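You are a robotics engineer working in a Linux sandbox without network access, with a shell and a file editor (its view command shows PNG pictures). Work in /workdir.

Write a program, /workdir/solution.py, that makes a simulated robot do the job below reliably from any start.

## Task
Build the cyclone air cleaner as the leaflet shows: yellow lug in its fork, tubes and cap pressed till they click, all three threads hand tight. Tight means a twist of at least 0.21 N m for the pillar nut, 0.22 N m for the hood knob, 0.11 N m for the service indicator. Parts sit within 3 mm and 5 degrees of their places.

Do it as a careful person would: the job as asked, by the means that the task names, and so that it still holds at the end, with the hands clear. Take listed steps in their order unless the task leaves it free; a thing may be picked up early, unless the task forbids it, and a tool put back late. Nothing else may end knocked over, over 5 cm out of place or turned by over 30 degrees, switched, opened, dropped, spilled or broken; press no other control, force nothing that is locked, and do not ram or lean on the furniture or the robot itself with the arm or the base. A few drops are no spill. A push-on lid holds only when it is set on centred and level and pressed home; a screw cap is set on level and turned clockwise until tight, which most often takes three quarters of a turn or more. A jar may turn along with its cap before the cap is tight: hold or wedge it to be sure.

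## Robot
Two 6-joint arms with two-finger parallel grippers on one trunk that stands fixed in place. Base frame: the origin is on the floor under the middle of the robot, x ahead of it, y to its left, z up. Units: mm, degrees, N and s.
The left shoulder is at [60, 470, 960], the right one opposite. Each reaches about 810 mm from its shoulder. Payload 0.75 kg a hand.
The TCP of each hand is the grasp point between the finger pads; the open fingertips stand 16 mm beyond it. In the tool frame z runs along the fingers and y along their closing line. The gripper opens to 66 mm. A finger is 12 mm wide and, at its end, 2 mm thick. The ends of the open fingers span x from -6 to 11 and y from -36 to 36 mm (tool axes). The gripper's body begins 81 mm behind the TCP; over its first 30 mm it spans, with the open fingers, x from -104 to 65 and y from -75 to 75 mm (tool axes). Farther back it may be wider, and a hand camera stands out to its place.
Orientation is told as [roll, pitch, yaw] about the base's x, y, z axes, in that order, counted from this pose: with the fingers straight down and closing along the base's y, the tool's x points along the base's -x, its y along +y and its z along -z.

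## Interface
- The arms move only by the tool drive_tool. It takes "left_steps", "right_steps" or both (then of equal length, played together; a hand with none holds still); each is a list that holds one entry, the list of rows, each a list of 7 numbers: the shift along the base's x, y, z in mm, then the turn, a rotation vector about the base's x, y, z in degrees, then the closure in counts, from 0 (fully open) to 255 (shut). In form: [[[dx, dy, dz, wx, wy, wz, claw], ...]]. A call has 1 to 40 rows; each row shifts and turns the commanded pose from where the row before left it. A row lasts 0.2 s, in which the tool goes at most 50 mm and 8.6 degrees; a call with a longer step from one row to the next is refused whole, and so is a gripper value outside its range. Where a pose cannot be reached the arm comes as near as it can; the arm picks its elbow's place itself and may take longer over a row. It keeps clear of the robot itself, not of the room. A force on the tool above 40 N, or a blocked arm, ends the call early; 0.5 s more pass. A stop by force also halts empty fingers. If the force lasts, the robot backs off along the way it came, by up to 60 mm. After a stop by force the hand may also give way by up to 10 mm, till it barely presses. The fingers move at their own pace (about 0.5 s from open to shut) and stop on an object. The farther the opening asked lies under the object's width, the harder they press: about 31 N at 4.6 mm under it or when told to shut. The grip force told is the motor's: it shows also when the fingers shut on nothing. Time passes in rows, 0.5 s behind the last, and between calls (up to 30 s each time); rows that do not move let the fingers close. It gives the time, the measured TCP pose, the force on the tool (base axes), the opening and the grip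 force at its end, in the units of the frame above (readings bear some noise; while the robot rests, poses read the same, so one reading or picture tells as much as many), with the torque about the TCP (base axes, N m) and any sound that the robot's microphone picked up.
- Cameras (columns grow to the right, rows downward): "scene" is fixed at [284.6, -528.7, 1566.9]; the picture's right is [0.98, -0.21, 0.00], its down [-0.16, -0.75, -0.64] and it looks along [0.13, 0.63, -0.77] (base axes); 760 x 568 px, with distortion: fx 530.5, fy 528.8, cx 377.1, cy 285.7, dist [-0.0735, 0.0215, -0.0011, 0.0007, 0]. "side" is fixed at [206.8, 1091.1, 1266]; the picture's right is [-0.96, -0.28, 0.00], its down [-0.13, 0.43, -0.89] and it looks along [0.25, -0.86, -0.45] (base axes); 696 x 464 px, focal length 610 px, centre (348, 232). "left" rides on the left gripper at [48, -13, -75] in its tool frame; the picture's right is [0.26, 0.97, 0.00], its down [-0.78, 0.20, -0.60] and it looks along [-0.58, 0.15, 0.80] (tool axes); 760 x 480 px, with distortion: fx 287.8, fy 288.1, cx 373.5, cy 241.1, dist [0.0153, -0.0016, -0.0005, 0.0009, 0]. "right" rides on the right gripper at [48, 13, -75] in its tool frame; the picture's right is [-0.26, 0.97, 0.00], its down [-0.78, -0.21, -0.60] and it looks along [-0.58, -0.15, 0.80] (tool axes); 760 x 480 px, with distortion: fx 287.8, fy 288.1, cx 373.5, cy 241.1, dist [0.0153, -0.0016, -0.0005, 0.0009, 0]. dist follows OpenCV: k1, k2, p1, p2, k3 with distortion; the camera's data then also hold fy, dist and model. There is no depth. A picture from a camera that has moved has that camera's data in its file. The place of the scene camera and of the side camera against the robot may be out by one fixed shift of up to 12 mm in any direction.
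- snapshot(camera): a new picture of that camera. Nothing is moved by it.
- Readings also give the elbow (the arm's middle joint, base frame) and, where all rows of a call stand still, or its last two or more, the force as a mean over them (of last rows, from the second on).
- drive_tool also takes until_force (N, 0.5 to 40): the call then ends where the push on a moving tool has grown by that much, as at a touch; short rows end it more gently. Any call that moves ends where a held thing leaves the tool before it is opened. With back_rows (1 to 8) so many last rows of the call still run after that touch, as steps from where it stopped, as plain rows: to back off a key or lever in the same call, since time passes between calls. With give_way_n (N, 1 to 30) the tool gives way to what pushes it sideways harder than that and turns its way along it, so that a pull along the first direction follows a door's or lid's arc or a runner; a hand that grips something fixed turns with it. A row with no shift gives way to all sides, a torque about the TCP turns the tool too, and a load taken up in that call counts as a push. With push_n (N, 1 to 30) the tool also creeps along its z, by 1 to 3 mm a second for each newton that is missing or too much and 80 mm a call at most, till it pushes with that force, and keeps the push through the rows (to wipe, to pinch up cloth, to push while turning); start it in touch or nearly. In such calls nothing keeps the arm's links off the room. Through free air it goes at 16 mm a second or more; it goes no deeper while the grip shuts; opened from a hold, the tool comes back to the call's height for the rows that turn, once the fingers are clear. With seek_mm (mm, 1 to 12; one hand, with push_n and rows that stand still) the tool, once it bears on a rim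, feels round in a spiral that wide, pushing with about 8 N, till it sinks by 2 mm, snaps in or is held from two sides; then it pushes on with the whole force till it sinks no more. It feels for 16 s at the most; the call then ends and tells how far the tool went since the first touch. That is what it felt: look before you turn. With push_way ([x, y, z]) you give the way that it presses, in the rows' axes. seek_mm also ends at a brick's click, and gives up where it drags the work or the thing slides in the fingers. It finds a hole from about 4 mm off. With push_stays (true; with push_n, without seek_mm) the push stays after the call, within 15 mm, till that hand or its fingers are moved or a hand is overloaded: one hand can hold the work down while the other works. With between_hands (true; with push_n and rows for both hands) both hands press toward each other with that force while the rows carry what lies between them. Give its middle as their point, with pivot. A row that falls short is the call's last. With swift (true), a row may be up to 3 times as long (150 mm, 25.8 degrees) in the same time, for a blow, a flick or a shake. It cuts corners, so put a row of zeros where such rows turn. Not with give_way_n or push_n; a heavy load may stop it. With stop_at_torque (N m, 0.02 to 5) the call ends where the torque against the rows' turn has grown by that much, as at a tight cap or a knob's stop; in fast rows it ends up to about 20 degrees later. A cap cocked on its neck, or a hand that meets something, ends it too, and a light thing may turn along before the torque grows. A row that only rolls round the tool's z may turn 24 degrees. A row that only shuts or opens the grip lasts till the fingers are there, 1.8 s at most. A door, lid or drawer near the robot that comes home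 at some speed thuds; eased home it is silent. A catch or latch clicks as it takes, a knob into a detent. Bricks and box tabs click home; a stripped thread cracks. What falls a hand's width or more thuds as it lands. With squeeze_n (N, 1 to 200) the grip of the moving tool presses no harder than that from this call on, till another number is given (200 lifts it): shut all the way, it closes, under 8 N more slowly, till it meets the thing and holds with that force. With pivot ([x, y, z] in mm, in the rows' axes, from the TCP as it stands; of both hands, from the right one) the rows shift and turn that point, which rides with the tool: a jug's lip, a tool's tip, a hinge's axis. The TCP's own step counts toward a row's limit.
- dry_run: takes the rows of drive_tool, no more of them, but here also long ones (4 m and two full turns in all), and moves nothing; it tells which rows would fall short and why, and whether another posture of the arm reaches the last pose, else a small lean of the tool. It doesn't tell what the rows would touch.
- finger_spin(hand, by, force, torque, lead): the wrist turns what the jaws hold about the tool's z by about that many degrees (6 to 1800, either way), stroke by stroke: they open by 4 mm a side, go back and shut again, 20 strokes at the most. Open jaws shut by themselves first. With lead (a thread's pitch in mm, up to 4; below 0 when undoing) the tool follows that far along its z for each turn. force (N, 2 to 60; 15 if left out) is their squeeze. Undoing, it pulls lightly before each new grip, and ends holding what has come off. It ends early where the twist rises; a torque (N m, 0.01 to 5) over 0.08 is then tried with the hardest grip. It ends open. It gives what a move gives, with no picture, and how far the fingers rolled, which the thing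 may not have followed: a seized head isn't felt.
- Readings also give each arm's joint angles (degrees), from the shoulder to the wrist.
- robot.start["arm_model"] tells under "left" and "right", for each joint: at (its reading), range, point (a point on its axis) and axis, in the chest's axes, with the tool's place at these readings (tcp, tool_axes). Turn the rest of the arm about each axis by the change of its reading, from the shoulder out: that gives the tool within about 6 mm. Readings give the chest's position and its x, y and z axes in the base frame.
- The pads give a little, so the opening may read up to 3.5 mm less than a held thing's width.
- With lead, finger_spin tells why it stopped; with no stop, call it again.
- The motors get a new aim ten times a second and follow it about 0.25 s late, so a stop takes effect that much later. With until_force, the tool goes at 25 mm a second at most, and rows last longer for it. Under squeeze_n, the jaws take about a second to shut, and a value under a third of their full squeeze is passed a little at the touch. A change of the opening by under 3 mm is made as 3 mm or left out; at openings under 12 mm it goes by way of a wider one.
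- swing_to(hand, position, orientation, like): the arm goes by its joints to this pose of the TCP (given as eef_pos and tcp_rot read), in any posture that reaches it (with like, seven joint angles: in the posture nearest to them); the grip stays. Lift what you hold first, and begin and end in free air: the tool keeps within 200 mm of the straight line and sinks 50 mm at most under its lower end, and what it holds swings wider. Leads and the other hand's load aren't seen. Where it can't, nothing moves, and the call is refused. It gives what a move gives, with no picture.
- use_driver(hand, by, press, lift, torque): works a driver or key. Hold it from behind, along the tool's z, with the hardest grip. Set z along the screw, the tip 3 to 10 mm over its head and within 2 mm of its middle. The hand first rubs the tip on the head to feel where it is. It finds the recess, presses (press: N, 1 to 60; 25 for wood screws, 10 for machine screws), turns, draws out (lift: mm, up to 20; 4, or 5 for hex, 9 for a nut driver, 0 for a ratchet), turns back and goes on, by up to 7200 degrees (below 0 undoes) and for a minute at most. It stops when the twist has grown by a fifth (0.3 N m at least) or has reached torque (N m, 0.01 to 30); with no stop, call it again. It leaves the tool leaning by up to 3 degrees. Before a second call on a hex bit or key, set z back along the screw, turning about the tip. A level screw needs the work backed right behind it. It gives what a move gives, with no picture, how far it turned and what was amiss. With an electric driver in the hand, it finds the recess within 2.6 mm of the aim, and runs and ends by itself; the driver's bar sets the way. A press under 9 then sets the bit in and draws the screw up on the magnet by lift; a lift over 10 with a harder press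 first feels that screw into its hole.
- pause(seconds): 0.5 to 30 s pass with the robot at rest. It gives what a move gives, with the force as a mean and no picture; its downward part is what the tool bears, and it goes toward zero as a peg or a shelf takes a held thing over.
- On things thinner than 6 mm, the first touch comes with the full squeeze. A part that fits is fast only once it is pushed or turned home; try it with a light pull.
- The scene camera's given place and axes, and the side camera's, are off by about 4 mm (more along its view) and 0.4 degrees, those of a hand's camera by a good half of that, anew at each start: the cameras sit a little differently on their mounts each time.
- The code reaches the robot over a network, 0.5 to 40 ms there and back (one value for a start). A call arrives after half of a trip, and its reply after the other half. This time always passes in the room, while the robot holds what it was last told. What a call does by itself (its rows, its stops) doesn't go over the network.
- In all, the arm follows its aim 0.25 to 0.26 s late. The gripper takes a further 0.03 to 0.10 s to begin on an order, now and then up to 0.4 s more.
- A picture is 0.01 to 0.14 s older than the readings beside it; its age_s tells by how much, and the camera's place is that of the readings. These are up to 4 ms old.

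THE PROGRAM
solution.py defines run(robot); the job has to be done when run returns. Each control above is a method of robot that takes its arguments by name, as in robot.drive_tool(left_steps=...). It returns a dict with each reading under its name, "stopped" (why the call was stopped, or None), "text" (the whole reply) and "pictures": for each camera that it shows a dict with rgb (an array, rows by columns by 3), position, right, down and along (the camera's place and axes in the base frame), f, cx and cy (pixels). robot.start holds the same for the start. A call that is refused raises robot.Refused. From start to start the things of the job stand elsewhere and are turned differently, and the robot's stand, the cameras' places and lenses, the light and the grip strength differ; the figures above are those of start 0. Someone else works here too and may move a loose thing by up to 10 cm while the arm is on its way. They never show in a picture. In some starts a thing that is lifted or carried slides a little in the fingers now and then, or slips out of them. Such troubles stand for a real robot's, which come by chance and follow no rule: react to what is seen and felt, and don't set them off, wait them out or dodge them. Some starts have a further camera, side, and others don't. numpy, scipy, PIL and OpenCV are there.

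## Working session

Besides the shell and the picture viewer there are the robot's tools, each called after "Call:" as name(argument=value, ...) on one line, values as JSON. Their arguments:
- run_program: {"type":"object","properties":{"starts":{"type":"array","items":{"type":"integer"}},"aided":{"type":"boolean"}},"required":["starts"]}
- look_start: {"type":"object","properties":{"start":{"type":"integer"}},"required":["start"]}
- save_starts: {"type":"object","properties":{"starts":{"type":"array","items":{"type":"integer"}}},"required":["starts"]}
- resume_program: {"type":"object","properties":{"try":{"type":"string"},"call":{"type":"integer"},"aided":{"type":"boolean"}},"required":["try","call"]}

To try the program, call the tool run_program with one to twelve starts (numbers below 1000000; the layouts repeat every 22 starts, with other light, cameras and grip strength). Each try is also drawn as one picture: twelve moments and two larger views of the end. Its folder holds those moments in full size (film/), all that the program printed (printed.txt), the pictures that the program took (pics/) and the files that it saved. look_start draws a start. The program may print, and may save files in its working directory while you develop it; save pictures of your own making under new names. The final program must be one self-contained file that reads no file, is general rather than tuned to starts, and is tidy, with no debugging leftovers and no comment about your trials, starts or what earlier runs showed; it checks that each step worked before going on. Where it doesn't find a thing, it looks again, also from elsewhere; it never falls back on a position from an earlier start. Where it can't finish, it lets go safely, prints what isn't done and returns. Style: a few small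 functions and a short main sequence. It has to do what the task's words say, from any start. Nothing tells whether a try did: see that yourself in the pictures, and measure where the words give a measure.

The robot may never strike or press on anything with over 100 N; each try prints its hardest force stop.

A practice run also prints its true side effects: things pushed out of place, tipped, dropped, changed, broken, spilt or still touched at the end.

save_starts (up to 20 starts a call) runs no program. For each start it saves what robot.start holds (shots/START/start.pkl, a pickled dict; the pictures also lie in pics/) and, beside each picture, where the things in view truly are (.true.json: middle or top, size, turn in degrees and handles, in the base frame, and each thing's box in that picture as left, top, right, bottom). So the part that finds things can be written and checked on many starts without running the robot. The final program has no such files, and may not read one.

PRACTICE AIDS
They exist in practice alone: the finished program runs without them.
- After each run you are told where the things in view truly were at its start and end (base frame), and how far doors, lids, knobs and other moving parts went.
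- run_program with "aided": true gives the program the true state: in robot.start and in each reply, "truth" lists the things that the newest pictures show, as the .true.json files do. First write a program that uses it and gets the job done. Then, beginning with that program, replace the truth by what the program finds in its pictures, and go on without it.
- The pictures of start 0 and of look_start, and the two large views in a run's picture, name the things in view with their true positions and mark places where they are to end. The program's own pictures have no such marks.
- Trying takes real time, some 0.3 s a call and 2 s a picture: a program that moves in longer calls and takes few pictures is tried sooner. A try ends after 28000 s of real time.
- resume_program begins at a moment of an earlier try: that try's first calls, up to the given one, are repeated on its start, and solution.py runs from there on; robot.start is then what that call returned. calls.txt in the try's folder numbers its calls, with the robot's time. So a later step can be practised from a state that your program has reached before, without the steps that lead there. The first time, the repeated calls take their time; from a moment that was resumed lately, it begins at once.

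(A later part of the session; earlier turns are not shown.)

```bash
cd /workdir/dev; cat src/55_find.py src/60_bench.py
```

```text
# ---------------------------------------------------------------- finding parts

CELL, LAYERS = 3, np.array([4, 14, 24, 46, 62, 84])
# The ways in which a part may rest: its tilt and the height of its middle over the bench.
RESTING = {"cap": [(0, 7)], "nut": [(97, 8), (0, 58)], "indicator": [(90, 14), (0, 33), (180, 24)],
           "washer": [(0, 3), (0, 24)], "knob": [(0, 11), (0, 28), (90, 18), (180, 11)],
           "tube": [(90, 13.5), (0, 23), (0, 33), (180, 23)]}


def placed(kind, middle, yaw=0, lean=0):
    part = Part(kind, shift(middle) @ turn("z", yaw) @ turn("y", lean))
    part.pose = part.pose @ shift(0, 0, -part.height / 2)
    return part


def best_views(views, part, others, count=5):
    """The views that show the part largest and least hidden."""
    def worth(view):
        points = part.middle + 0.5 * part.size * grid((-1, 0, 1), (-1, 0, 1), (0.2,))
        far = norm(points - view.eye, axis=1)
        clear = cast(others, view.eye, unit(points - view.eye))[0] > far - 5
        return (view.shows(points) & clear).mean() ** 2 * (view.eye[2] - part.middle[2]) / far.mean() ** 2

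    return sorted(views, key=worth, reverse=True)[:count]


def disc(radius):
    return cv2.getStructuringElement(cv2.MORPH_ELLIPSE, (2 * (radius // CELL) + 1,) * 2)


class Chart:
    """The colours that the views agree on, in level layers over a stretch of the bench."""

    def __init__(self, views, level, low, high):
        self.views, self.level, self.low = views, level, np.array(low)
        self.cells = np.moveaxis(np.mgrid[low[0]:high[0]:CELL, low[1]:high[1]:CELL], 0, -1)
        self.layers = []
        for z in level + LAYERS:
            points = np.dstack([self.cells, np.full(self.cells.shape[:2], z)])
            total, count = 0, 1e-3
            for view in views:
                pixels, drop = view.project(points), view.eye[2] - z
                weight = sample(view.free, pixels) * (drop / norm(points - view.eye, axis=-1)) ** 5 * 300 / drop
                weight = weight[..., None].astype(np.float32)
                total, count = total + weight * view.colours(sample(view.smooth, pixels)), count + weight
            self.layers.append(np.moveaxis(total / count, -1, 0).copy())
        self.bare = cv2.morphologyEx(np.uint8(self.layers[0][GREEN] > 0.5), cv2.MORPH_OPEN, disc(5))
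        self.bench = cv2.fillConvexPoly(0 * self.bare, cv2.convexHull(cv2.findNonZero(self.bare)), 1)

    def clutter(self, known):
        """Cells under large things that are no known parts."""
        covered = self.layers[0][GREEN] < 0.25
        for part in known:
            eyes = np.c_[self.cells.reshape(-1, 2), np.full(covered.size, self.level + 300)]
            covered &= cast([part], eyes, -UP)[1].reshape(covered.shape) == GREEN
        return cv2.morphologyEx(np.uint8(covered), cv2.MORPH_OPEN, disc(48))

    def likeness(self, part):
        """For each cell, how much the chart there looks like this part, which stands over the origin."""
        steps = np.arange(-(part.size // CELL) - 4, part.size // CELL + 5) * CELL
        depth, colour = (v.reshape(len(steps), -1) for v in cast([part], grid(steps, steps, [200]), -UP))
        layer = abs(np.minimum(depth, 200)[..., None] + LAYERS - 195).argmin(-1)
        total, count = 0, 0
        for k, c in {*zip(layer.ravel(), colour.ravel())}:
            inner = (layer == k) & (colour == c)
            if c not in (GREEN, HOLE):
                around = cv2.dilate(np.uint8(inner), np.ones((7, 7))) * (colour == GREEN)
                kernel, share = inner / inner.sum() - 0.6 * around / max(around.sum(), 1), np.sqrt(inner.sum())
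                total, count = total + share * cv2.filter2D(self.layers[k][c], -1, kernel), count + share
        return total / count

    def guesses(self, kind, lean, height, known, count):
        """The likeliest places and turns of a part that rests in one way."""
        yaws = np.arange(0, 360, 15) if lean % 180 or kind in ("rack", "canister", "head") else np.zeros(1)
        maps = np.array([self.likeness(placed(kind, (0, 0, height), yaw, lean)) for yaw in yaws])
        middles = np.dstack([self.cells, np.full(maps.shape[1:], self.level + height)])
        maps *= cv2.dilate(self.bench, disc(6)) * (1 - self.clutter(known) if kind in RESTING else 1)
        maps *= np.minimum(*(norm(self.cells - shoulder(side)[:2], axis=-1) for side in (-1, 1))) < 790
        for part in known:
            near = norm(middles - part.middle, axis=-1) < part.size
            maps[:, near] *= part.distance(middles[near] + 2 * UP) > -4
        for _ in range(count):
            k, *cell = np.unravel_index(maps.argmax(), maps.shape)
            guess = placed(kind, middles[*cell], yaws[k], lean)
            if maps[k, *cell] < 0.08:
                return
            yield guess
            maps[np.multiply.outer(abs(wrap(yaws - yaws[k])) < 50, norm(middles - guess.middle, axis=-1) < 14)] = 0

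    def find(self, kind, known, count=1):
        """The parts of a kind that fit the pictures best and do not overlap known parts."""
        ways = RESTING.get(kind, [(0, Part(kind, None).height / 2)])
        guesses = [guess for lean, height in ways
                   for guess in self.guesses(kind, lean, height, known, 4 + (10 + 4 * count) * (lean % 180 > 0))]
        for rack in (part for part in known if part.kind == "rack" and kind in ("tube", "indicator", "nut")):
            guesses += [Part(kind, rack.pose @ shift(x, y, 10)) for x, y in rack.solids[1:9, :2]]
        loose = 25 if kind in RESTING else 1
        spread = (20, 20, 6, loose, loose, 30)
        tried = [fit(guess, best_views(self.views, guess, known), known, spread) for guess in guesses]
        likely, found = [], []
        for part in sorted(tried, key=lambda part: -part.quality):
            if all(norm(part.middle - other.middle) > 13 for other in likely) and stands_free(part, known, self.level):
                likely.append(part)
        likely = [refit(part, best_views(self.views, part, known), known, spread) for part in likely[:2 * count + 3]]
        for part in sorted(likely, key=lambda part: -part.quality):
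            if part.quality > 0.12 and stands_free(part, known + found, self.level):
                found.append(grounded(part, self.level))
        return found[:count]


def grounded(part, level):
    """The part, lifted or lowered onto the bench or the rack if it was fitted only a little off them."""
    lowest = part.outline(part.middle + 500)[0][:, 2].min() - level
    for deck in (0, 18):
        if abs(lowest - deck) < 3.5:
            part.pose = shift(0, 0, deck - lowest) @ part.pose
    return part


def stands_free(part, others, level):
    """Whether a part can be where it was fitted: on or near the bench, and not inside anything."""
    points = part.outline(part.middle + 500)[0]
    core = np.vstack([points, (points + part.middle) / 2]) if part.kind in ("tube", "knob") else points
    inside = any(norm(part.middle - other.middle) < 10 or (other.distance(core) < -2.5).mean() > 0.08 for other in others)
    return -5 < points[:, 2].min() - level < 34 and not inside


def refit(part, views, others, spread):
    """Fit a part afresh from nearby poses and from those in which it looks much the same, and keep the best."""
    changes = [np.eye(4)]
    if part.kind in ("tube", "knob"):
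        changes += [shift(0, 0, part.height + along) @ turn("y", 180) for along in (-3, 3)]
    if part.kind in ("canister", "rack"):
        changes.append(turn("z", 180))
    poses = [part.pose @ change for change in changes]
    if part.kind in RESTING and tilt(part.pose) > 45:
        poses += [moved(part.pose, [0, 0, 0, 0, 0, yaw]) for yaw in (-9, 9)]
    fits = [fit(Part(part.kind, pose), views, others, spread, reaches=(6, 3, 2, 1)) for pose in poses]
    return max(fits, key=lambda fitted: fitted.quality + 0.02 * fitted.pose[2, 2])


def lug_votes(head, views, others):
    """For each sixth of a turn, how much the views speak for the head's lug being there."""
    spots = apply(head.pose @ turn("z", np.arange(0, 360, 60)), grid((-3, 3), (-74, -78), (17.5,))).reshape(-1, 3)
    votes = np.zeros(len(spots))
    for view in views:
        clear = cast([head, *others], view.eye, unit(spots - view.eye))[0] > norm(spots - view.eye, axis=1) - 2
        yellow = view.colours(sample(view.smooth, view.project(spots)))[:, YELLOW]
        votes = votes + (view.shows(spots) & clear) * (yellow - 0.2)
    return votes.reshape(6, -1).mean(1)


# ---------------------------------------------------------------- the bench: what is where, and how to get around it

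CORNERS = (210, -560), (900, 880)
# Survey poses: a point, and the tool's lean, roll and sway there.
SURVEY = {
    "left": [(320, 680, 950, 15, -135, -15), (430, 180, 1090, 15, -135, 25), (300, 540, 1070, 0, -95, 15),
             (470, 470, 1050, -20, -70, 5), (230, 600, 1130, -10, -10, -25), (270, 210, 1070, -10, 25, 10),
             (470, 410, 1020, 30, 90, -25), (560, 280, 1040, 10, 100, -20), (250, 310, 1070, 25, 125, -5),
             (530, 590, 1110, 30, 140, 15)],
    "right": [(460, -410, 1110, -10, 135, 20), (520, -120, 980, 25, 140, -10), (360, -400, 1000, 15, 110, -10),
              (460, -370, 960, 20, 50, 20), (450, -330, 1110, -5, 40, -20), (240, -360, 1130, 0, -10, 5),
              (440, -160, 1070, 10, -65, 25), (270, -210, 1080, 30, -55, -10), (450, -370, 1020, 25, -135, 25),
              (430, -10, 940, 30, -135, -5)]}


@cache
def hand_points(gap):
    """Points on the fingers, and points on the gripper's body and wrist, in the tool frame."""
    fingers = []
    for z in (16, 10, 3, -6, -18, -32, -48, -64):
        low, high, inner, outer = (np.interp(-z, -FINGER[:, 0], column) for column in FINGER[:, 1:].T)
        across = np.array([inner, outer]) + gap / 2
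        fingers.append(grid(np.linspace(low, high, 3), np.r_[across, -across], [z]))
    body = [grid(np.linspace(-104, 65, 8), np.linspace(-75, 75, 7), [-81]),
            grid(np.linspace(-112, 65, 5), (-75, 0, 75), (-115, -150)), grid((-35, 35), (-35, 35), (-190, -230))]
    return np.vstack(fingers), np.vstack(body)


def strain(arm, poses):
    """Joint angles for tool poses, and how awkward each posture is: infinitely so where it is out of reach."""
    q, possible = inverse(arm.side, poses)
    cost = (2 * ramp(q[..., 2], 60, 25) ** 2 + (q[..., 3] / 80) ** 2 + 0.3 * (q[..., 5] / 120) ** 2
            + ramp(q[..., 4], 40, 14) + ramp(q[..., 4], 100, 116))
    return q, np.where(possible, cost, np.inf)


class Bench:
    """Both arms and all that they have seen."""

    def __init__(self, robot):
        self.arms = self.left, self.right = Arm(robot, "left"), Arm(robot, "right")
        self.parts, self.fitted, self.reserved = [], [], []

    def go_home(self, arm):
        if self.parts:
            self.travel(arm, forward(arm.side, arm.home))
        else:
            arm.swing(arm.home)

    def tour(self):
        """Pictures of the whole bench from both hands; poses too near to a known part are left out."""
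        views = []
        for arm, other in (self.arms, self.arms[::-1]):
            self.go_home(other)
            for *point, lean, roll, sway in SURVEY[arm.name]:
                pose = outward(arm.side, point, lean, roll, sway)
                if not self.parts:
                    arm.swing(inverse(arm.side, pose)[0])
                elif self.hand_room(arm, pose, arm.gap) > 25:
                    self.travel(arm, pose)
                else:
                    continue
                views.append(arm.look())
        return views

    def survey(self):
        views = self.tour()
        pairs, corners = matches(views), CORNERS
        self.level = calibrate(self.arms, views, pairs)
        self.chart = Chart(views, self.level, *corners)
        for kind in SHAPES:
            if kind == "cap":
                self.level = sharpen(self.arms, views, pairs, self.parts, self.level)
                self.chart = Chart(views, self.level, *corners)
            count = 6 if kind == "tube" else 1
            unseen = [placed(kind, (480, 0, self.level - 200)) for _ in range(count)]
            self.parts += (self.chart.find(kind, self.parts, count) + unseen)[:count]
        self.map_out()
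        self.find_lug(views)
        for part in self.parts:
            if part.quality < 0.3:
                self.search(part)

    def map_out(self):
        """Note the stretch of bench that the parts stand on, in the rack's axes, and how high the things behind may be."""
        rims = np.vstack([part.outline(part.middle + 500)[0] for part in self.parts if part.quality > 0.38])
        self.area = np.quantile(apply(inv(self.part("rack").pose), rims)[:, :2], (0, 1), axis=0) + [(0, 0), (0, 70)]
        behind = self.chart.cells[..., 0] > rims[:, 0].min() + 110
        depth = CELL * cv2.distanceTransform(self.chart.clutter(self.parts) * behind, cv2.DIST_L2, 3)
        self.skyline = np.where(depth > 0, np.minimum(6 + 2.2 * depth, 290), 0) * np.maximum.accumulate(self.chart.bench, 0)

    def find_lug(self, views):
        """The head looks much the same every sixth of a turn: take the turn that has yellow where the lug should be."""
        head = self.part("head")
        votes = lug_votes(head, views, self.others(head))
        note('lug', votes)  # DEV
        if np.diff(np.sort(votes))[-1] < 0.8:
            votes += lug_votes(head, self.look_at(head, 4, 230), self.others(head))
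        head.pose = head.pose @ turn("z", 60 * votes.argmax())

    def part(self, kind):
        return next((part for part in self.parts if part.kind == kind), None)

    def others(self, *parts):
        return [part for part in self.parts if part not in parts]

    @property
    def relay(self):
        """The spot on the rack that both hands reach."""
        return apply(self.part("rack").pose, (0, 70, 18))[0]

    def loose(self):
        return [part for part in self.others(*self.fitted) if part.kind in HOLDS]

    def follow(self, part, views, quality):
        """Where a part of the assembly is seen well enough, move the whole assembly to where that part is seen."""
        spread = (20, 20, 0.3, 0.01, 0.01, 10 if part.kind in ("canister", "head") else 0.01)
        seen = fit(part, views, self.others(part), spread)
        note('  follow', part.kind, 'q %.2f' % seen.quality, between(part.pose, seen.pose)[[0, 1, 5]])  # DEV
        if seen.quality > quality:
            change = moved(part.pose, between(part.pose, seen.pose) * [1, 1, 0, 0, 0, 1]) @ inv(part.pose)
            for member in (self.part("canister"), *self.fitted):
                member.pose = change @ member.pose
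        return seen.quality > quality

    def room(self, points, *ignored, limit=50):
        """How far points are from the parts, the clutter and the robot's stand, up to a limit."""
        flat = points.reshape(-1, 3)
        skyline = sample(self.skyline, ((flat[:, :2] - self.chart.low) / CELL)[:, ::-1])
        room = np.where(skyline > 0, (flat[:, 2] - self.level - skyline) / 2, limit).clip(max=limit)
        room = np.minimum(room, np.maximum(flat[:, 0] - 205, flat[:, 2] - 840))
        low, high = flat.min(0), flat.max(0)
        for part in self.others(*ignored):
            middle = part.middle
            if norm(middle - middle.clip(low, high)) < part.size + limit:
                near = np.flatnonzero(np.square(flat - middle) @ np.ones(3) < np.square(part.size + room.clip(0)))
                room[near] = np.minimum(room[near], part.distance(flat[near]))
        return room.reshape(points.shape[:-1])

    def hand_room(self, arm, poses, gap, *ignored, limit=30):
        """The room that the fingers, the hand and the forearm have in each pose; fingertips may touch the bench."""
        fingers, body = (apply(poses, points) for points in hand_points(round(gap)))
        wrist = apply(poses, [(0, 0, -HAND)])
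        forearm = wrist + unit(shoulder(arm.side) + 100 * UP - wrist) * np.arange(40, 200, 30)[:, None]
        rooms = [self.room(points, *ignored, limit=limit + margin).min(-1) - margin
                 for points, margin in ((fingers, 0), (body, 8), (forearm, 40))]
        return np.min([*rooms, 8 * (fingers[..., 2].min(-1) - self.level + 1), body[..., 2].min(-1) - self.level - 4], 0)

    def travel(self, arm, pose):
        """Swing to a pose, by way of higher ones where something is in the way; the other arm goes home first."""
        other = self.right if arm is self.left else self.left
        if abs(other.q - other.home).max() > 10 and not np.allclose(pose, forward(arm.side, arm.home)):
            self.go_home(other)
        ends, routes = (arm.q, inverse(arm.side, pose)[0]), []
        for rises in sorted(itertools.product((0, 50, 110, 180, 260), repeat=2), key=sum):
            stops = [ends[0], *(arm.raised(q, rise) for q, rise in zip(ends, rises) if rise), ends[1]]
            poses = forward(arm.side, np.vstack([np.linspace(a, b, int(abs(a - b).max() / 4) + 6)
                                                 for a, b in itertools.pairwise(stops)]))
            room = self.hand_room(arm, poses, arm.gap, arm.held)
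            if arm.held:
                load = apply(poses @ arm.grasp, Part(arm.held.kind, np.eye(4)).outline(np.full(3, 500))[0][::3])
                room = np.minimum.reduce([room, self.room(load, arm.held).min(-1), load[..., 2].min(-1) - self.level])
            away = norm(poses[:, None, :3, 3] - poses[[0, -1], :3, 3], axis=-1)
            wanted = np.minimum(room[[0, -1]] - 4 + 0.15 * away, 28).min(1)
            routes.append(((room - wanted).min(), stops))
            if routes[-1][0] > 0:
                break
        spare, stops = max(routes, key=lambda route: route[0])
        if spare < -18:
            raise Trouble("there is no free way for the arm")
        for q in stops[1:]:
            arm.swing(q)

    def viewpoints(self, arm, part, distance):
        """Tool poses that show a part above the fingers from this far, their costs and their sight lines."""
        turns = grid((-20, 0, 20, 40, 55), range(-150, 151, 30), (-25, 0, 25))
        focus = apply(arm.mount, distance * unit(np.array([0, -0.38, 1])))[0]
        poses = outward(arm.side, part.middle, *turns.T) @ shift(-focus)
        q, cost = strain(arm, poses)
        q, poses, cost = q[cost < 9], poses[cost < 9], cost[cost < 9]
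        eyes = (poses @ arm.mount)[:, :3, 3]
        sight = unit(part.middle - eyes)
        top = part.middle + UP * abs(part.pose[2, 2]) * part.height / 2
        hidden = cast(self.others(part), eyes, unit(top - eyes))[0] < norm(top - eyes, axis=1) - 5
        cost += 4 * hidden + 3 * (1 + sight[:, 2]) + abs(q - arm.q).max(1) / 200
        return poses, np.where(self.hand_room(arm, poses, arm.gap) > 18, cost, np.inf), sight

    def look_at(self, part, count, distance, arm=None):
        """Pictures of a part from several sides, by default with the nearer arm."""
        arm = arm or min(self.arms, key=lambda arm: norm(part.middle - shoulder(arm.side)))
        options = [self.viewpoints(arm, part, distance + more) for more in (0, 60, 140)]
        poses, cost, sight = map(np.concatenate, zip(*[(p, c + 1.5 * k, s) for k, (p, c, s) in enumerate(options)]))
        if not np.isfinite(cost).any():
            raise Trouble(f"the {part.kind} is out of the cameras' reach")
        views = []
        for _ in range(count):
            best = cost.argmin()
            self.travel(arm, poses[best])
            views.append(arm.look())
            cost = cost + 5 * ramp(norm(sight - sight[best], axis=1), 0.8, 0)
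        return views

    def search(self, part):
        """Find a part that is not where it was thought to be: nearby, or else anywhere on the bench."""
        group = [self.part("canister"), *self.fitted] if part.kind == "canister" else [part]
        place, reach = part.middle[:2], 125 + part.size
        views = self.look_at(placed("washer", (*place, self.level + 15)), 4, 300)
        found = Chart(views, self.level, place - reach, place + reach).find(part.kind, self.others(*group))
        note('SEARCH', [tell(p) for p in found], true(part.kind, part.middle))  # DEV
        if not found or found[0].quality < 0.3:
            views += self.tour()
            found = Chart(views, self.level, *CORNERS).find(part.kind, self.others(*group))
            note('SEARCH ALL', [tell(p) for p in found])  # DEV
        if not found:
            raise Trouble(f"the {part.kind} is nowhere to be seen")
        change, part.quality = found[0].pose @ inv(part.pose), found[0].quality
        for member in group:
            member.pose = change @ member.pose
        if part.kind == "head":
            self.find_lug(views)
```

```bash
cd /workdir/dev; cat src/70_plan.py src/75_handle.py
```

```text
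# ---------------------------------------------------------------- choosing grips and places

SPINS = turn("z", np.arange(0, 360, 10))
PALM = grid((-104, 65), (-75, 75), [-81], [1])
SKEWS = (0, -12, 12, -24, 24, -36, 36, -48, 48)
LEANS = (0, 10, 20, 30, 38, 45, 52, 60, 75, 90, 105, 120, 135)


@dataclass
class Hold:
    """How a kind of part is gripped: the pads' height for a grip along and across its axis, its width there, and
    how far the hand may lean off the axis."""
    along: float
    across: float
    width: float
    lean: float
    weight: float = 0
    squeeze: float = 200


HOLDS = {"cap": Hold(7.5, 8, 48.6, 45), "indicator": Hold(30, 28, 26, 135), "safety element": Hold(46, 38, 52, 135, 0.04),
         "main element": Hold(74, 77, 34, 52, 0.15), "washer": Hold(0, 0, 30, 38, squeeze=10),
         "nut": Hold(18, 12, 30, 135, 0.1), "head": Hold(72, 72, 26, 52, 0.15), "tube": Hold(34, 32, 27, 135),
         "hood": Hold(27, 28, 36, 52, 0.08), "knob": Hold(11, 11, 36, 135)}


@dataclass(order=True)
class Move:
    """A way to carry a part: the arm, the tool's pose in the part's frame, the part's pose at the end, and the angle
    by which the closing fingers have to turn the part."""
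    cost: float = np.inf
    part: Part = field(default=None, compare=False)
    arm: Arm = field(default=None, compare=False)
    grip: np.ndarray = field(default=None, compare=False)
    goal: np.ndarray = field(default=None, compare=False)
    skew: float = 0


def pinch(kind, lean):
    """The tool's pose in a part's frame that pinches it across its axis, leaning off the axis by an angle."""
    tips = 0.5 + 5 * (abs(np.sin(np.radians(lean))) + abs(np.cos(np.radians(lean))))
    height = HOLDS[kind].along if abs(lean) < 25 else HOLDS[kind].across
    return shift(0, 0, max(height, tips)) @ turn("y", lean) @ DOWN @ shift(-PAD)


def grips(part, most):
    """The grips that lean off the part's axis by so much at most; beyond 90 degrees, also those from end to end."""
    found = [pinch(part.kind, lean) for lean in sorted({*LEANS, *np.negative(LEANS)}, key=abs) if abs(lean) <= most]
    if most > 90 and part.height < 50:
        found += [shift(0, 0, part.height / 2) @ turn("x", side) @ shift(-PAD) for side in (-90, 90)]
    return found


def grip_width(part, grip):
    return part.height if abs(grip[2, 1]) > 0.7 else HOLDS[part.kind].width


def opening(part, grip, skew=0):
    return min(66, grip_width(part, grip) + 11 + 0.6 * abs(skew))


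def skewed(part, grip, skew):
    """The part's pose after it has been turned on the bench about the spot that the pads grip."""
    spot = apply(part.pose @ grip, PAD)[0]
    return shift(spot) @ turn("z", skew) @ shift(-spot) @ part.pose


def pose_cost(bench, arm, poses, gap=None, *ignored):
    """How awkward tool poses are; with a gap given, also how cramped."""
    cost = (tilt(-poses) / 60) ** 2 + (poses[..., 2, 1] / 0.2) ** 2
    cost[(cost > 8) | ((poses[..., 2, :] @ PALM.T).min(-1) < bench.level + 2)] = np.inf
    if np.isfinite(cost).any():
        cost[cost < 9] += strain(arm, poses[cost < 9])[1]
    if gap is not None and np.isfinite(cost).any():
        room = bench.hand_room(arm, poses[np.isfinite(cost)], gap, *ignored, limit=12)
        cost[np.isfinite(cost)] += np.where(room > -3.5, 5 * np.exp(-room.clip(-4) / 3), np.inf)
    return cost


def hands(bench, part):
    return list(itertools.product(bench.arms, grips(part, HOLDS[part.kind].lean)))


def taking_costs(bench, part, *ignored, skews=SKEWS):
    """What it costs to take a part, for each arm and grip, each skew and each turn about the part's axis."""
    skews = skews if abs(part.pose[2, 2]) < 0.5 and part.height < 50 else [0]
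    return np.array([[pose_cost(bench, arm, skewed(part, grip, skew) @ SPINS @ grip, opening(part, grip, skew), part, *ignored)
                      + abs(skew) / 3 + 3 * abs(grip[2, 1]) for skew in skews] for arm, grip in hands(bench, part)])


def fitting_costs(bench, part, step):
    """What it costs to set a part in, for each arm and grip and each turn; on a thread, the wrist needs room to turn."""
    costs = np.full((len(hands(bench, part)), len(SPINS)), np.inf)
    for k, grip in enumerate(grips(part, step.lean)):
        poses = step.seat(bench) @ SPINS @ grip
        q, arriving = strain(bench.left, shift(step.above * UP) @ poses)
        wound = 0 if step.lean else 9 * ramp(q[:, 5], 80, 30)
        costs[k] = pose_cost(bench, bench.left, poses, opening(part, grip), part) + arriving / 2 + wound
    return costs


def fitting_move(bench, part, step):
    """The best way for the left arm to carry a part straight to its seat; only the head has to arrive in one turn."""
    costs = taking_costs(bench, part, skews=[0])[:, 0, :, None] + fitting_costs(bench, part, step)[:, None]
    if part.kind == "head":
        costs[:, ~np.eye(len(SPINS), dtype=bool)] = np.inf
    hand, i, j = np.unravel_index(costs.argmin(), costs.shape)
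    arm, grip = hands(bench, part)[hand]
    return Move(costs.min(), part, arm, SPINS[i] @ grip, step.seat(bench) @ SPINS[j] @ inv(SPINS[i]))


def free_spots(bench, part, radius):
    """Well-spread spots on the bench or the rack where a part can be set down, and what speaks against each."""
    rack, spots = bench.part("rack"), grid(range(220, 760, 12), range(-420, 760, 12), [bench.level])
    inset = ((apply(inv(rack.pose), spots)[:, None, :2] - bench.area) * [[1], [-1]]).min((1, 2))
    deck = apply(rack.pose, grid([0], [54] if radius > 40 else (6, 32, 58, 84, 110), [18]))
    spots = np.vstack([spots[inset > 25 + radius / 2], deck])
    column, on_rack = spots[:, None] + np.outer((2, 15, 40), UP), spots[:, 2] > bench.level + 9
    room = np.where(on_rack, *(bench.room(column, part, ground, limit=150).min(1) for ground in (rack, None))) - radius
    room = np.min([room, *(ghost.distance(spots * [1, 1, 0] + (bench.level + 2) * UP) - radius for ghost in bench.reserved)], 0)
    tower = norm((spots - bench.part("canister").middle)[:, :2], axis=1) - radius
    cost, chosen = 0.5 * on_rack + 2 * ramp(room, 45, 8) + 1.5 * ramp(tower, 180, 100), []
    for k in np.argsort(cost + abs(spots[:, 1]) / 150):
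        if room[k] > 8 and (norm(spots[chosen] - spots[k], axis=1) > 24 + abs(spots[k, 1]) / 6).all():
            chosen.append(k)
    return spots[chosen], cost[chosen]


def resting_places(bench, part):
    """Poses in which a part can wait, standing or lying, and the toll for a stop in each."""
    places, tolls = [], []
    if part.kind != "indicator":
        spots, cost = free_spots(bench, part, part.radius)
        places, tolls = [shift(spots)], [cost + 2 * (part.kind == "tube")]
    if part.kind in ("tube", "nut", "indicator", "knob"):
        lean, height = next(way for way in RESTING[part.kind] if way[0] % 180)
        spots, cost = free_spots(bench, part, part.size)
        places.append((shift(spots)[:, None] @ SPINS[::2] @ placed(part.kind, (0, 0, height), 0, lean).pose).reshape(-1, 4, 4))
        tolls.append(np.repeat(cost, len(SPINS[::2])))
    return np.concatenate(places), np.concatenate(tolls) + 3


def hop_costs(first, costs, tolls, extra=0):
    """The least cost between one end of a part's journey and each resting place, with up to two stops between them."""
    least = (costs + first).min(1) + extra
    for _ in range(2):
        least = np.minimum(least, (costs + (costs + (least + tolls)[:, None]).min(0)).min(1))
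    return least


def parking_move(bench, part, for_long=False):
    """The first move of the cheapest journey to a part's seat on which it is set down and taken anew at least once.

    Resting places are only checked for room once they turn out to lie on that journey.
    """
    step = next(step for step in STEPS if step.kind == part.kind)
    options, (places, tolls) = hands(bench, part), resting_places(bench, part)
    taking, last = taking_costs(bench, part), fitting_costs(bench, part, step).min(1)
    if last.min() > 9:
        last[:len(grips(part, step.lean))] = 5
    turns = np.stack([pose_cost(bench, arm, places[:, None] @ (SPINS @ grip)) for arm, grip in options], 1)
    first, endwise, unchecked = taking.min((1, 2)), [1.5 * abs(grip[2, 1]) for _, grip in options], np.ones(len(places), bool)
    lingering = 9 * for_long * ramp(norm(places[:, :3, 3] - bench.relay, axis=1) - part.size, 170, 80)
    while len(places):
        costs = turns.min(2) + endwise
        onward = tolls + hop_costs(last, costs, tolls)
        through = hop_costs(first, costs, tolls, lingering) + onward
        batch = [k for k in np.argsort(through) if unchecked[k] and through[k] < through.min() + 0.5][:12]
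        if not batch:
            costs += first + (onward + lingering)[:, None]
            place, hand = np.unravel_index(costs.argmin(), costs.shape)
            (arm, grip), (skew, i) = options[hand], divmod(taking[hand].argmin(), len(SPINS))
            goal = places[place] @ SPINS[turns[place, hand].argmin()] @ inv(SPINS[i])
            return Move(costs.min(), part, arm, SPINS[i] @ grip, goal, SKEWS[skew])
        for hand, (arm, grip) in enumerate(options):
            turns[batch, hand] = pose_cost(bench, arm, places[batch, None] @ (SPINS @ grip), opening(part, grip), part)
        unchecked[batch] = False
    return Move()


# ---------------------------------------------------------------- taking and putting down

def close_on(bench, move):
    """Put the open fingers around a part, off centre if it is cramped, and shut them; tells whether they hold it."""
    arm, part, grip = move.arm, move.part, move.grip
    part.pose = skewed(part, grip, move.skew)
    ways = [(part.pose @ grip @ shift(0, aside, 0), opening(part, grip, move.skew) - less)
            for aside, less in ((0, 0), (-1.5, 0), (1.5, 0), (-3, 0), (3, 0), (0, 5))]
    pose, gap = max(ways, key=lambda way: min(bench.hand_room(arm, *way, part).round(), 2))
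    arm.grip(gap)
    arm.settle(pose @ shift(0, 0, -26), 2.5)
    if part.kind == "washer":
        arm.settle(shift(3 * UP) @ pose, 1.3, step=10)
        arm.glide(shift(-UP) @ pose)
    else:
        arm.settle(pose, 1.3, step=10)
    arm.grip(0, squeeze_n=HOLDS[part.kind].squeeze)
    off = between(inv(grip), inv(arm.pose) @ part.pose)
    note('  gap', arm.gap, 'grasp off', off)  # DEV
    if not -6 < arm.gap - grip_width(part, grip) < 3:
        draw_back(arm, opening(part, grip))
        return False
    arm.held, arm.grasp, arm.load = part, moved(inv(grip), off * [1, 0, 1, 0, 1, 0]), HOLDS[part.kind].weight
    return True


def draw_back(arm, gap):
    arm.grip(gap)
    arm.held, arm.load = None, 0
    arm.glide(arm.backed_off(arm.pose, 50), 15)
    arm.grip(66)


def let_go(arm):
    arm.held.pose = arm.pose @ arm.grasp
    draw_back(arm, opening(arm.held, inv(arm.grasp)))


def take(bench, move):
    """Have a last look at a part from just over it, and grip it; where that fails, find it anew."""
    arm, part = move.arm, move.part
    bench.travel(arm, arm.backed_off(skewed(part, move.grip, move.skew) @ move.grip, 35 + part.radius))
    seen = fit(part, [arm.look()], bench.others(part), (20, 20, 1, 2, 2, 30))
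    note('  hover q %.2f' % seen.quality, seen.middle - part.middle, true(part.kind, part.middle))  # DEV
    if seen.quality > 0.25:
        part.pose = seen.pose
        if close_on(bench, move):
            return True
    bench.search(part)
    return False


def check_hand(bench, arm, view):
    """See how the part really sits in the fingers: as it was taken, or slid."""
    part = arm.held
    part.pose = view.tool @ arm.grasp
    firm, slid = (fit(part, [view], bench.others(part), spread, view.tool[:3, :3], reaches) for spread, reaches in (
        ((0.7, 0.2, 0.3, 0.2, 0.5, 0.2), (3, 2, 1, 1)), ((4, 0.3, 3, 0.3, 8, 0.3), (8, 5, 3, 2, 1, 1))))
    seen = slid if slid.quality > firm.quality + 0.04 else firm
    note('in hand q %.2f %.2f' % (firm.quality, slid.quality), *[between(arm.grasp, inv(view.tool) @ s.pose) for s in (firm, slid)], tell(seen), true(part.kind, seen.middle))  # DEV
    part.pose, arm.grasp = seen.pose, inv(view.tool) @ seen.pose


def bring(bench, arm, pose):
    """Lift the held part, carry it to a little over a pose, and look."""
    arm.glide(forward(arm.side, arm.raised(arm.q, 50)), 15)
    bench.travel(arm, forward(arm.side, arm.raised(inverse(arm.side, pose @ inv(arm.grasp))[0], 25)))
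    view = arm.look()
    check_hand(bench, arm, view)
    return view


def set_down(bench, arm, goal):
    bring(bench, arm, shift(10 * UP) @ goal)
    arm.settle(shift(8 * UP) @ goal @ inv(arm.grasp), 2)
    arm.glide(shift(-UP) @ goal @ inv(arm.grasp), 4)
    note('  down', between(goal, arm.pose @ arm.grasp), arm.force)  # DEV
    let_go(arm)


def park(bench, move):
    """Set a part down where it is easier to take."""
    note('PARK', tell(move.part), move.arm.name, 'cost %.1f lean %.0f skew %d ends %d' % (move.cost, tilt(move.grip @ DOWN), move.skew, abs(move.grip[2, 1]) > .5), move.goal[:3, 3], 'tilt %.0f' % tilt(move.goal))  # DEV
    if take(bench, move):
        try:
            set_down(bench, move.arm, move.goal)
        except Trouble as trouble:
            print(f"Trying again: {trouble}.")
            if move.arm.held:
                put_aside(bench, move.arm)
            bench.search(move.part)
```

```bash
cd /workdir/dev; cat src/77_fetch.py src/80_job.py; cat dbg.py job.py mk.py
```

```text
def put_aside(bench, arm):
    """Lift the held part clear and set it down on a free spot."""
    part, grip = arm.held, inv(arm.grasp)
    with suppress(Trouble):
        arm.glide(forward(arm.side, arm.raised(arm.q, max(bench.level + 215 - (arm.pose @ arm.grasp)[2, 3], 0))), 8)
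        goals, costs = resting_places(bench, part)
        goals = (goals[:, None] @ SPINS[::3]).reshape(-1, 4, 4)
        costs = pose_cost(bench, arm, goals @ grip, opening(part, grip), part) + np.repeat(costs, len(SPINS[::3]))
        set_down(bench, arm, goals[costs.argmin()])


def lies_on(upper, lower):
    points = upper.outline(upper.middle + 500)[0]
    return upper.middle[2] > lower.middle[2] + 4 and np.isfinite(cast([lower], points, -UP)[0]).mean() > 0.15


def obstacles(bench, part, move):
    """The parts that lie on this one, that keep the hand from it, or that leave no room to hand it over."""
    near = [other for other in bench.loose() if other is not part]
    near.sort(key=lambda other: other.distance(part.middle))
    yield from (other for other in near if lies_on(other, part))
    cost = taking_costs(bench, part).min()
    if cost > 12:
        yield from (other for other in near[:3] if taking_costs(bench, part, other).min() + 7 < cost)
    if move.cost > cost + 20:
        yield from sorted((other for other in near if other.distance(bench.relay) < 30 + part.radius),
                          key=lambda other: other.distance(bench.relay))


def make_way(bench, part, move=None, depth=2):
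    """Move a part to a handier place, or first what stands in the way of that."""
    move = move or parking_move(bench, part, for_long=True)
    obstacle = depth and next(obstacles(bench, part, move), None)
    if obstacle:
        bench.reserved.append(placed("hood", (*part.middle[:2], bench.level + 18)))
        make_way(bench, obstacle, depth=depth - 1)
        bench.reserved.pop()
    elif np.isfinite(move.cost):
        park(bench, move)
    else:
        bench.search(part)


def fetch(bench, step):
    """Get a part for this step into the left hand, gripped so that it can be fitted; returns the move."""
    for attempt in range(10):
        parts = [part for part in bench.loose() if part.kind == step.kind]
        parts.sort(key=lambda part: norm(part.middle - shoulder(bench.left.side)))
        move = min(Move() if any(lies_on(other, part) for other in bench.loose()) else fitting_move(bench, part, step)
                   for part in parts[:3])
        note('FETCH', tell(move.part or parts[0]), 'cost %.1f' % move.cost, 'lean %.0f' % tilt(move.grip @ DOWN) if move.arm else '')  # DEV
        if move.cost > 8 + attempt and not move.cost < (detour := parking_move(bench, parts[0])).cost + attempt:
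            make_way(bench, parts[0], detour)
        elif take(bench, move):
            return move
    raise Trouble(f"the {step.kind} can't be picked up")


def gather(bench):
    """Move the parts that the cleaner, once it has grown tall, would keep the hands from."""
    tower = [Part(step.kind, step.seat(bench)) for step in STEPS if step.base == "canister"]
    for part in 2 * [part for part in bench.loose() if part.kind in ("tube", "hood", "knob")]:
        bench.parts += tower
        cost = taking_costs(bench, part).min()
        cut_off = cost > 5 and cost > taking_costs(bench, part, *tower).min() + 5
        bench.parts = bench.others(*tower)
        if cut_off:
            make_way(bench, part)


# ---------------------------------------------------------------- drawing the canister within reach

def misplacement(bench, poses):
    """By how much the canister's stud, port or outlet is too far off for the left hand to work on from straight above,
    or too near to where that hand has to lean to reach a part behind it."""
    spots = (apply(poses, [(0, 0, 0), (-112.5, 0, 0), (110.5, 0, 0)]) - shoulder(-1))[..., :2]
    excess = norm(spots, axis=-1) - [500, 560, 580]
    for part in bench.loose():
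        way = (part.middle - shoulder(-1))[:2]
        if norm(way) > 650 and part.middle[1] > 20 and part.height < 50:
            excess = np.maximum(excess, [175, 130, 130] - norm(spots - way + 70 * unit(way), axis=-1))
    return excess.max(-1).clip(0)


def in_the_way(bench, path):
    """The things that the canister's plate would run into on its way through these poses."""
    swept = apply(path[1:], grid(np.linspace(-140, 140, 24), np.linspace(-75, 75, 14), [8])).reshape(-1, 3)
    return [part for part in bench.others(bench.part("canister")) if part.distance(swept).min() < 6]


def best_pull(bench):
    """The cheapest way to slide the canister by its rim: the tool's first and last pose, and the canister's poses."""
    canister, best = bench.part("canister"), (np.inf,)
    for heading in range(60, 240, 10):
        way = turn("z", heading)[:3, 0]
        path = shift(np.outer(range(0, 260, 10), way)) @ canister.pose
        path = path[:misplacement(bench, path[1:]).argmin() + 2]
        cost = len(path) / 6 + misplacement(bench, path[-1]) / 3
        cost += sum(99 if part.kind == "rack" else part.size / 25 for part in in_the_way(bench, path))
        for spin, sway in itertools.product((-90, 90), (0, 10, 20)):
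            grip = (shift(canister.pose[:3, 3] + 68 * way + 72 * UP) @ turn("z", heading) @ turn("y", sway)
                    @ turn("z", spin) @ DOWN @ shift(-PAD))
            ends = path[[0, -1]] @ inv(canister.pose) @ grip
            total = cost + sway / 5 + strain(bench.left, ends)[1].sum()
            if total < best[0]:
                best = total, ends, path
    if len(best) == 1:
        raise Trouble("the canister is out of reach")
    note('PULL cost %.1f' % best[0], best[2][-1, :2, 3] - canister.pose[:2, 3], 'sway %.0f' % tilt(best[1][0] @ DOWN), [p.kind for p in in_the_way(bench, best[2])])  # DEV
    return best[1:]


def pull(bench, start, end):
    """Pinch the canister's rim, slide it, and look where it has got to."""
    arm, canister = bench.left, bench.part("canister")
    bench.travel(arm, arm.backed_off(start, 55))
    planned = canister.middle
    if not bench.follow(canister, [arm.look()], 0.3):
        return bench.search(canister)
    start = shift(canister.middle - planned) @ start
    arm.grip(26)
    arm.settle(start @ shift(0, 0, -25), 2)
    arm.settle(start, 2, 10)
    arm.grip(0)
    arm.glide(end, 5)
    canister.pose = shift((arm.pose - start)[:3, 3] * [1, 1, 0]) @ canister.pose
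    arm.swing(arm.q)
    draw_back(arm, 26)
    if not bench.follow(canister, bench.look_at(canister, 2, 260, arm), 0.35):
        bench.search(canister)


def pull_closer(bench):
    """Clear the way, and slide the canister to where the left hand can work on it."""
    canister = bench.part("canister")
    for _ in range(4):
        if misplacement(bench, canister.pose) < 15:
            break
        ends, path = best_pull(bench)
        bench.reserved = [Part("canister", pose) for pose in path[::-3]]
        for _ in range(12):
            for part in in_the_way(bench, path)[:1]:
                make_way(bench, part)
        bench.reserved = []
        pull(bench, *ends)


# ---------------------------------------------------------------- fitting the parts

@dataclass
class Thread:
    """Its length, its pitch, the twist that counts as tight (N m), and for how many readings it must stand still."""
    length: float
    pitch: float
    tight: float
    lasting: int = 3


@dataclass
class Step:
    """A part's seat, the height over it from which it is lowered, and how far the hand may lean meanwhile."""
    kind: str
    at: tuple
    above: float
    lean: float
    base: str = "canister"
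    clicks: bool = False
    thread: Thread = None

    def seat(self, bench):
        base = bench.part(self.base).pose
        return shift(base[:3, 3]) @ turn("z", bearing(base[:, 0])) @ shift(self.at)


STEPS = [Step("cap", (110.5, 0, 50.5), 16, 45, clicks=True),
         Step("indicator", (-112.5, 0, 40), 12, 90, thread=Thread(4, 1, 0.11)),
         Step("safety element", (0, 0, 7.5), 108, 30),
         Step("main element", (0, 0, 7.5), 108, 30),
         Step("washer", (0, 0, 92), 22, 38),
         Step("nut", (0, 0, 105), 10, 0, thread=Thread(8.5, 1.5, 0.21, 12)),
         Step("head", (0, 0, 78), 132, 30),
         *(Step("tube", (*at, 36), 18, 90, "head", clicks=True) for at in TUBE_HOLES),
         Step("hood", (0, 0, 155), 55, 30),
         Step("knob", (0, 0, 198.3), 12, 0, thread=Thread(7, 1.25, 0.22))]
# Where to try a part that catches on something: shifts in x and y, and a turn.
SEEK = [(0, 0, 0), (0, 0, 2.5), (1.5, 0, -2.5), (-1.5, 0, 5), (0, 1.5, -5), (0, -1.5, 0),
        (2, 2, 2.5), (-2, -2, -2.5), (-2, 2, 7.5), (2, -2, -7.5), (3.5, 0, 0), (-3.5, 0, 0), (0, 3.5, 0), (0, -3.5, 0)]


def lower(arm, goal, above):
    """Lower the held part until something bears it; returns its height over the goal."""
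    arm.settle(shift(above * UP) @ goal @ inv(arm.grasp))
    for wanted in np.arange(above - 4, -13, -4):
        went = arm.glide(shift(wanted * UP) @ goal @ inv(arm.grasp), 4)
        height = (arm.pose @ arm.grasp - goal)[2, 3]
        if not went or (arm.force[2] > 6.5 and height > wanted + 1.5) or (wanted < -2 and height > wanted + 3):
            break
    note('  lowered', between(goal, arm.pose @ arm.grasp), 'wanted %.0f' % wanted, arm.force, arm.gap)  # DEV
    if height < -5:
        raise Trouble(f"the {arm.held.kind} missed its seat")
    return height


def press_home(arm):
    """Press down harder and harder; tells whether it clicked."""
    height = arm.pose[2, 3]
    for force in range(14, 57, 6):
        if "snap" in arm.heard or arm.force[2] > 31 or arm.pose[2, 3] < height - 5:
            break
        arm.press(force)
    note('  pressed', force, arm.force, '%.1f' % (arm.pose[2, 3] - height), arm.heard)  # DEV
    arm.swing(arm.q)
    return "snap" in arm.heard


def poke(bench, part):
    """Press a part home with the tips of the shut fingers; tells whether it clicked."""
    arm = bench.left
    poses = shift(part.pose[:3, 3] + part.height * UP) @ SPINS @ DOWN @ shift(-PAD[0], 0, -FINGER[0, 0])
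    pose = poses[pose_cost(bench, arm, poses, 0, part).argmin()]
    arm.grip(0)
    bench.travel(arm, shift(30 * UP) @ pose)
    arm.settle(shift(6 * UP) @ pose)
    for depth in (3, 7, 11):
        if arm.force[2] < 5:
            arm.glide(shift(-depth * UP) @ pose, 3)
    clicked = press_home(arm)
    arm.glide(shift(40 * UP) @ pose, 10)
    arm.grip(66)
    return clicked


def catches(arm):
    """Give the held part a first turn, and tell by a light pull whether its thread has caught."""
    arm.roll(min(arm.q[5] + 160, 240))
    height = arm.pose[2, 3]
    arm.press(-14)
    caught = arm.pose[2, 3] < height + 2.5
    note('  catch %.1f' % (arm.pose[2, 3] - height), arm.force)  # DEV
    arm.swing(arm.q)
    return caught


def insert(bench, step, goal):
    """Carry the held part to its seat and set it in; where it catches on something, try a little to the side."""
    arm, base, above = bench.left, bench.part(step.base), step.above
    goal = inv(step.seat(bench)) @ goal
    bench.follow(base, [bring(bench, arm, shift(above * UP) @ step.seat(bench) @ goal)], 0.42)
    for x, y, yaw in SEEK:
        height = lower(arm, shift(x, y, 0) @ step.seat(bench) @ goal @ turn("z", yaw), above)
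        if height < 3.5 and (not step.thread or step.lean or catches(arm)):
            return
        above = min(height + 6, step.above + 10)
        arm.glide(shift(6 * UP) @ arm.pose)
        check_hand(bench, arm, arm.look())
    raise Trouble(f"the {step.kind} does not go in")


def regrip(bench, part):
    """Wind the wrist back over a part on its thread, look where exactly it is, and grip it."""
    arm, grip = bench.left, pinch(part.kind, 0)
    grip = SPINS[abs(inverse(arm.side, part.pose @ SPINS @ grip)[0][:, 5] - 155).argmin()] @ grip
    arm.grip(opening(part, grip) + 4)
    if norm(arm.pose[:3, 3] - (part.pose @ grip)[:3, 3]) > 15:
        bench.travel(arm, shift(45 * UP) @ part.pose @ grip)
    arm.swing(inverse(arm.side, shift(7 * UP) @ part.pose @ grip)[0])
    if not bench.follow(part, [arm.look()], 0.2):
        raise Trouble(f"the {part.kind} is not under the hand")
    arm.settle(part.pose @ grip, 1.3, 10)
    arm.grip(0, squeeze_n=200)
    if abs(arm.gap - grip_width(part, grip)) > 6:
        raise Trouble(f"the {part.kind} is not between the fingers")


def screw(bench, part, step):
    """Turn a part clockwise, stroke by stroke, until it stands still under more than the twist that is asked for."""
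    arm, thread, twists = bench.left, step.thread, []
    for _ in range(22):
        regrip(bench, part)
        stroke = []
        while arm.q[5] > -140 and sum(twist > 0.14 for twist in stroke) < 3 and arm.roll(24):
            stroke.append(arm.twist)
        note('  stroke', *['%d' % (100 * t) for t in stroke], arm.force, arm.gap, arm.heard, true(part.kind, part.middle))  # DEV
        twists = (twists + stroke)[-thread.lasting:]
        part.pose[2, 3] = max(part.pose[2, 3] - thread.pitch * len(stroke) / 15, step.seat(bench)[2, 3] - thread.length)
        if len(twists) == thread.lasting and np.quantile(twists, 0.15) > 0.11 and max(twists) > thread.tight + 0.1:
            return draw_back(arm, HOLDS[part.kind].width + 15)
    raise Trouble(f"the {part.kind} does not get tight")


def is_seated(bench, part, step):
    """Look at the canister, and tell whether the part sits in its place."""
    believed, part.pose = part.pose, step.seat(bench)
    views = bench.look_at(part, 2, 180 + part.size, bench.left)
    bench.follow(bench.part("canister"), views, 0.25)
    spread = (4, 4, 1, 0.3, 0.3, 4)
    seen = fit(Part(part.kind, step.seat(bench)), views, bench.others(part), spread, reaches=(5, 3, 2, 1))
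    off = between(step.seat(bench), seen.pose)
    note('SEATED?', tell(seen), off, true(part.kind, seen.middle))  # DEV
    seated = seen.quality > 0.25 and norm(off[:2]) < 4 and off[2] < 4
    part.pose = moved(step.seat(bench), off * [1, 1, 0, 0, 0, 1]) if seated else believed
    return seated


def place(bench, step):
    """Fetch a part and set it in, until it is seen in its place."""
    arm = bench.left
    for _ in range(5):
        move = fetch(bench, step)
        arm.heard = ""
        try:
            insert(bench, step, move.goal)
            if step.clicks:
                press_home(arm)
            let_go(arm)
        except Trouble as trouble:
            print(f"Trying again: {trouble}.")
            if arm.held:
                put_aside(bench, arm)
        if is_seated(bench, move.part, step):
            return move.part
    raise Trouble(f"the {step.kind} does not stay in its place")


def fasten(bench, part, step):
    """See to it that a part in its place has clicked, or is screwed tight."""
    arm = bench.left
    for _ in range(3):
        try:
            if step.thread:
                screw(bench, part, step)
            if not step.clicks or "snap" in arm.heard or poke(bench, part):
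                return
        except Trouble as trouble:
            print(f"Trying again: {trouble}.")
            draw_back(arm, 66)
        if not is_seated(bench, part, step):
            break
    raise Trouble(f"the {step.kind} is not fast")


def run(robot):
    bench, steps = Bench(robot), list(STEPS)
    try:
        bench.survey()
        pull_closer(bench)
        gather(bench)
        while steps:
            part = place(bench, steps[0])
            bench.fitted.append(part)
            fasten(bench, part, steps[0])
            steps.pop(0)
        print("The air cleaner is built.")
    except Trouble as trouble:
        print(f"Stopped: {trouble}. Not done: {', '.join(step.kind for step in steps)}.")
    for arm in bench.arms:
        with suppress(Trouble):
            if arm.held:
                put_aside(bench, arm)
            bench.go_home(arm)


# ---- development aids (not part of the final program)
import pickle, time, traceback
np.set_printoptions(precision=1, suppress=True, linewidth=200)
VIEWS = []; TRUTH = {}
NAMES = {'cleaner canister':'canister','cyclone head':'head','hood knob':'knob','pillar nut':'nut','rain hood':'hood','sealing washer':'washer','service indicator':'indicator','swirl tube':'tube','transit cap':'cap'}
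_log = open('trace.txt', 'w', buffering=1)
TEXTS = open('texts.txt', 'w', buffering=1)
def note(*a): print(*a, file=_log)
class Spy:
    STD = ('eef_pos','tcp_rot','wrist_force','moment','finger_gap','grasp_force','joint angles','elbow','mean force','z of')
    def __init__(s, robot): s.r = robot; s.start = robot.start; s.Refused = robot.Refused; s.n = CALL0; s.bench = None
    def __getattr__(s, name):
        def call(**k):
            if s.bench and name == 'swing_to' and hasattr(s.bench, 'skyline'): STATES[s.n] = state(s.bench)
            s.n += 1
            try: r = getattr(s.r, name)(**k)
            except s.Refused as e: note('#%d' % s.n, name, 'REFUSED', e); raise
            if name == 'snapshot':
                s.truth = r.get('truth'); return r
            h = k.get('hand') or ('left' if 'left_steps' in k else 'right' if 'right_steps' in k else None)
            ex = {a: b for a, b in r.items() if b is not None and not a.endswith(s.STD) and a not in ('text','time','pictures','truth','chest position','chest axes')}
            if h or ex:
                h = h or 'left'; o = {a: b for a, b in k.items() if not a.endswith('steps') and a not in ('hand','position','orientation','like')}
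                rows = np.array(k.get(h + '_steps', [[[0] * 7]])[0])
                note('   #%d %.0fs %s %s' % (s.n, r['time'], name[:5], h[0]), *([len(rows), rows[:, :3].sum(0)] if name == 'drive_tool' else []), 'p', np.array(r[h + '_eef_pos']), 'F', np.array(r.get(h + '_mean force', r[h + '_wrist_force'])).round(), 'Mz', r[h + '_moment'][2], 'gap', r[h + '_finger_gap'], o or '', ex or '')
            if ex or name == 'finger_spin': TEXTS.write('#%d %s\n\n' % (s.n, r['text']))
            return r
        return call
STATES = {}; CALL0 = 0
def state(b):
    return pickle.dumps(dict(arms=[{k: v for k, v in a.__dict__.items() if k not in ('robot', 'reply', 'held')} | {'held': b.parts.index(a.held) if a.held else None} for a in b.arms],
        parts=[p.__dict__ for p in b.parts], fitted=[b.parts.index(p) for p in b.fitted], level=b.level))
def restore(b, st, base, live=True):
    st = pickle.loads(st); b.parts = [Part(p['kind'], p['pose']) for p in st['parts']]
    for p, d in zip(b.parts, st['parts']): p.__dict__.update(d)
    b.fitted = [b.parts[i] for i in st['fitted']]; b.level = st['level']
    for a, d in zip(b.arms, st['arms']):
        a.__dict__.update(d); a.held = None if d['held'] is None else b.parts[d['held']]
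    b.chart = Chart.__new__(Chart); b.chart.__dict__.update(base['chart']); b.chart.views = []; b.skyline = base['skyline']; b.area = base['area']
_vi = View.__init__
def _view(self, arm, picture):
    _vi(self, arm, picture); self.n = len(VIEWS)
    VIEWS.append(dict(name=arm.name, read=arm.read, gap=arm.gap, error=arm.error, call=arm.robot.n, truth=arm.robot.truth, state=state(arm.robot.bench) if hasattr(arm.robot.bench, 'skyline') else None,
        pic=dict(picture, rgb=cv2.imencode('.jpg', picture['rgb'], [cv2.IMWRITE_JPEG_QUALITY, 97, cv2.IMWRITE_JPEG_SAMPLING_FACTOR, cv2.IMWRITE_JPEG_SAMPLING_FACTOR_444])[1])))
    note('   #%d view %d' % (arm.robot.n, self.n))
View.__init__ = _view
def true(kind, near=None):
    T = [t for t in VIEWS[-1]['truth'] or [] if NAMES.get(t['name'], t['name']) == kind]
    if T:
        t = min(T, key=lambda t: norm(np.array(t['centre']) - (0 if near is None else near))); return 'TRUE %s %s yaw %s tilt %s' % (kind, t['centre'], t['yaw'], t['tilt']) + ''.join(' %s=%s' % kv for kv in t.items() if kv[0] not in ('name','centre','size','yaw','tilt','foot_top_z','box'))
    return ''
def tell(p): return '%s %s tilt %.1f yaw %.1f q %.2f' % (p.kind, p.middle, tilt(p.pose), bearing(p.pose[:, 0]), p.quality)
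def dump(b):
    base = dict(chart={k: v for k, v in b.chart.__dict__.items() if k in ('level', 'low', 'cells', 'bare', 'bench')}, skyline=b.skyline, area=b.area) if hasattr(b, 'skyline') else None
    pickle.dump(dict(views=VIEWS, states=STATES, base=base), open('log.pkl', 'wb'))
RESUME = None
def start(robot):
    global CALL0
    if RESUME:
        import base64, zlib
        CALL0, st, base = pickle.loads(zlib.decompress(base64.b64decode(RESUME)))
    spy = Spy(robot); b = spy.bench = Bench(spy)
    if RESUME: restore(b, st, base)
    else:
        b.survey(); note('level %.1f' % b.level, *[a.error for a in b.arms])
        for p in b.parts: note(tell(p))
    return b
def run(robot):
    b = start(robot)
    try: main(b)
    except Exception: note(traceback.format_exc()); print(traceback.format_exc()[-600:])
    dump(b)
def main(b):
    if not b.fitted:
        pull_closer(b); gather(b)
    for step in STEPS[len(b.fitted):UNTIL]:
        note('=== STEP', step.kind, b.left.robot.n, 'cpu %d' % time.process_time())
        part = place(b, step)
        b.fitted.append(part)
        fasten(b, part, step)
    for arm in b.arms: b.go_home(arm)
    note('DONE'); print('DONE')
UNTIL = None
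"""mk.py main.py [run call]: dev build, optionally with the state to resume from"""
import sys,glob,pickle,zlib,base64
src=''.join(open(f).read() for f in sorted(glob.glob('/workdir/dev/src/*.py')))
open('/workdir/dev/lib.py','w').write(src+'\ndef note(*a): print(*a)\ndef tell(p): return "%s %s tilt %.1f q %.2f"%(p.kind,p.middle,tilt(p.pose),p.quality)\ndef true(*a): return ""\n')
s=src+open('/workdir/dev/dbg.py').read()+'\n'+open('/workdir/dev/'+sys.argv[1]).read()
if len(sys.argv)>2:
    L=pickle.load(open(glob.glob(f'/workdir/runs/{sys.argv[2]}*/log.pkl')[0],'rb'));c=max(k for k in L['states'] if k<=int(sys.argv[3]));print('resume at call',c)
    s+='\nRESUME = %r\n'%base64.b64encode(zlib.compress(pickle.dumps((c,L['states'][c],L['base']))))
open('/workdir/solution.py','w').write(s)
```

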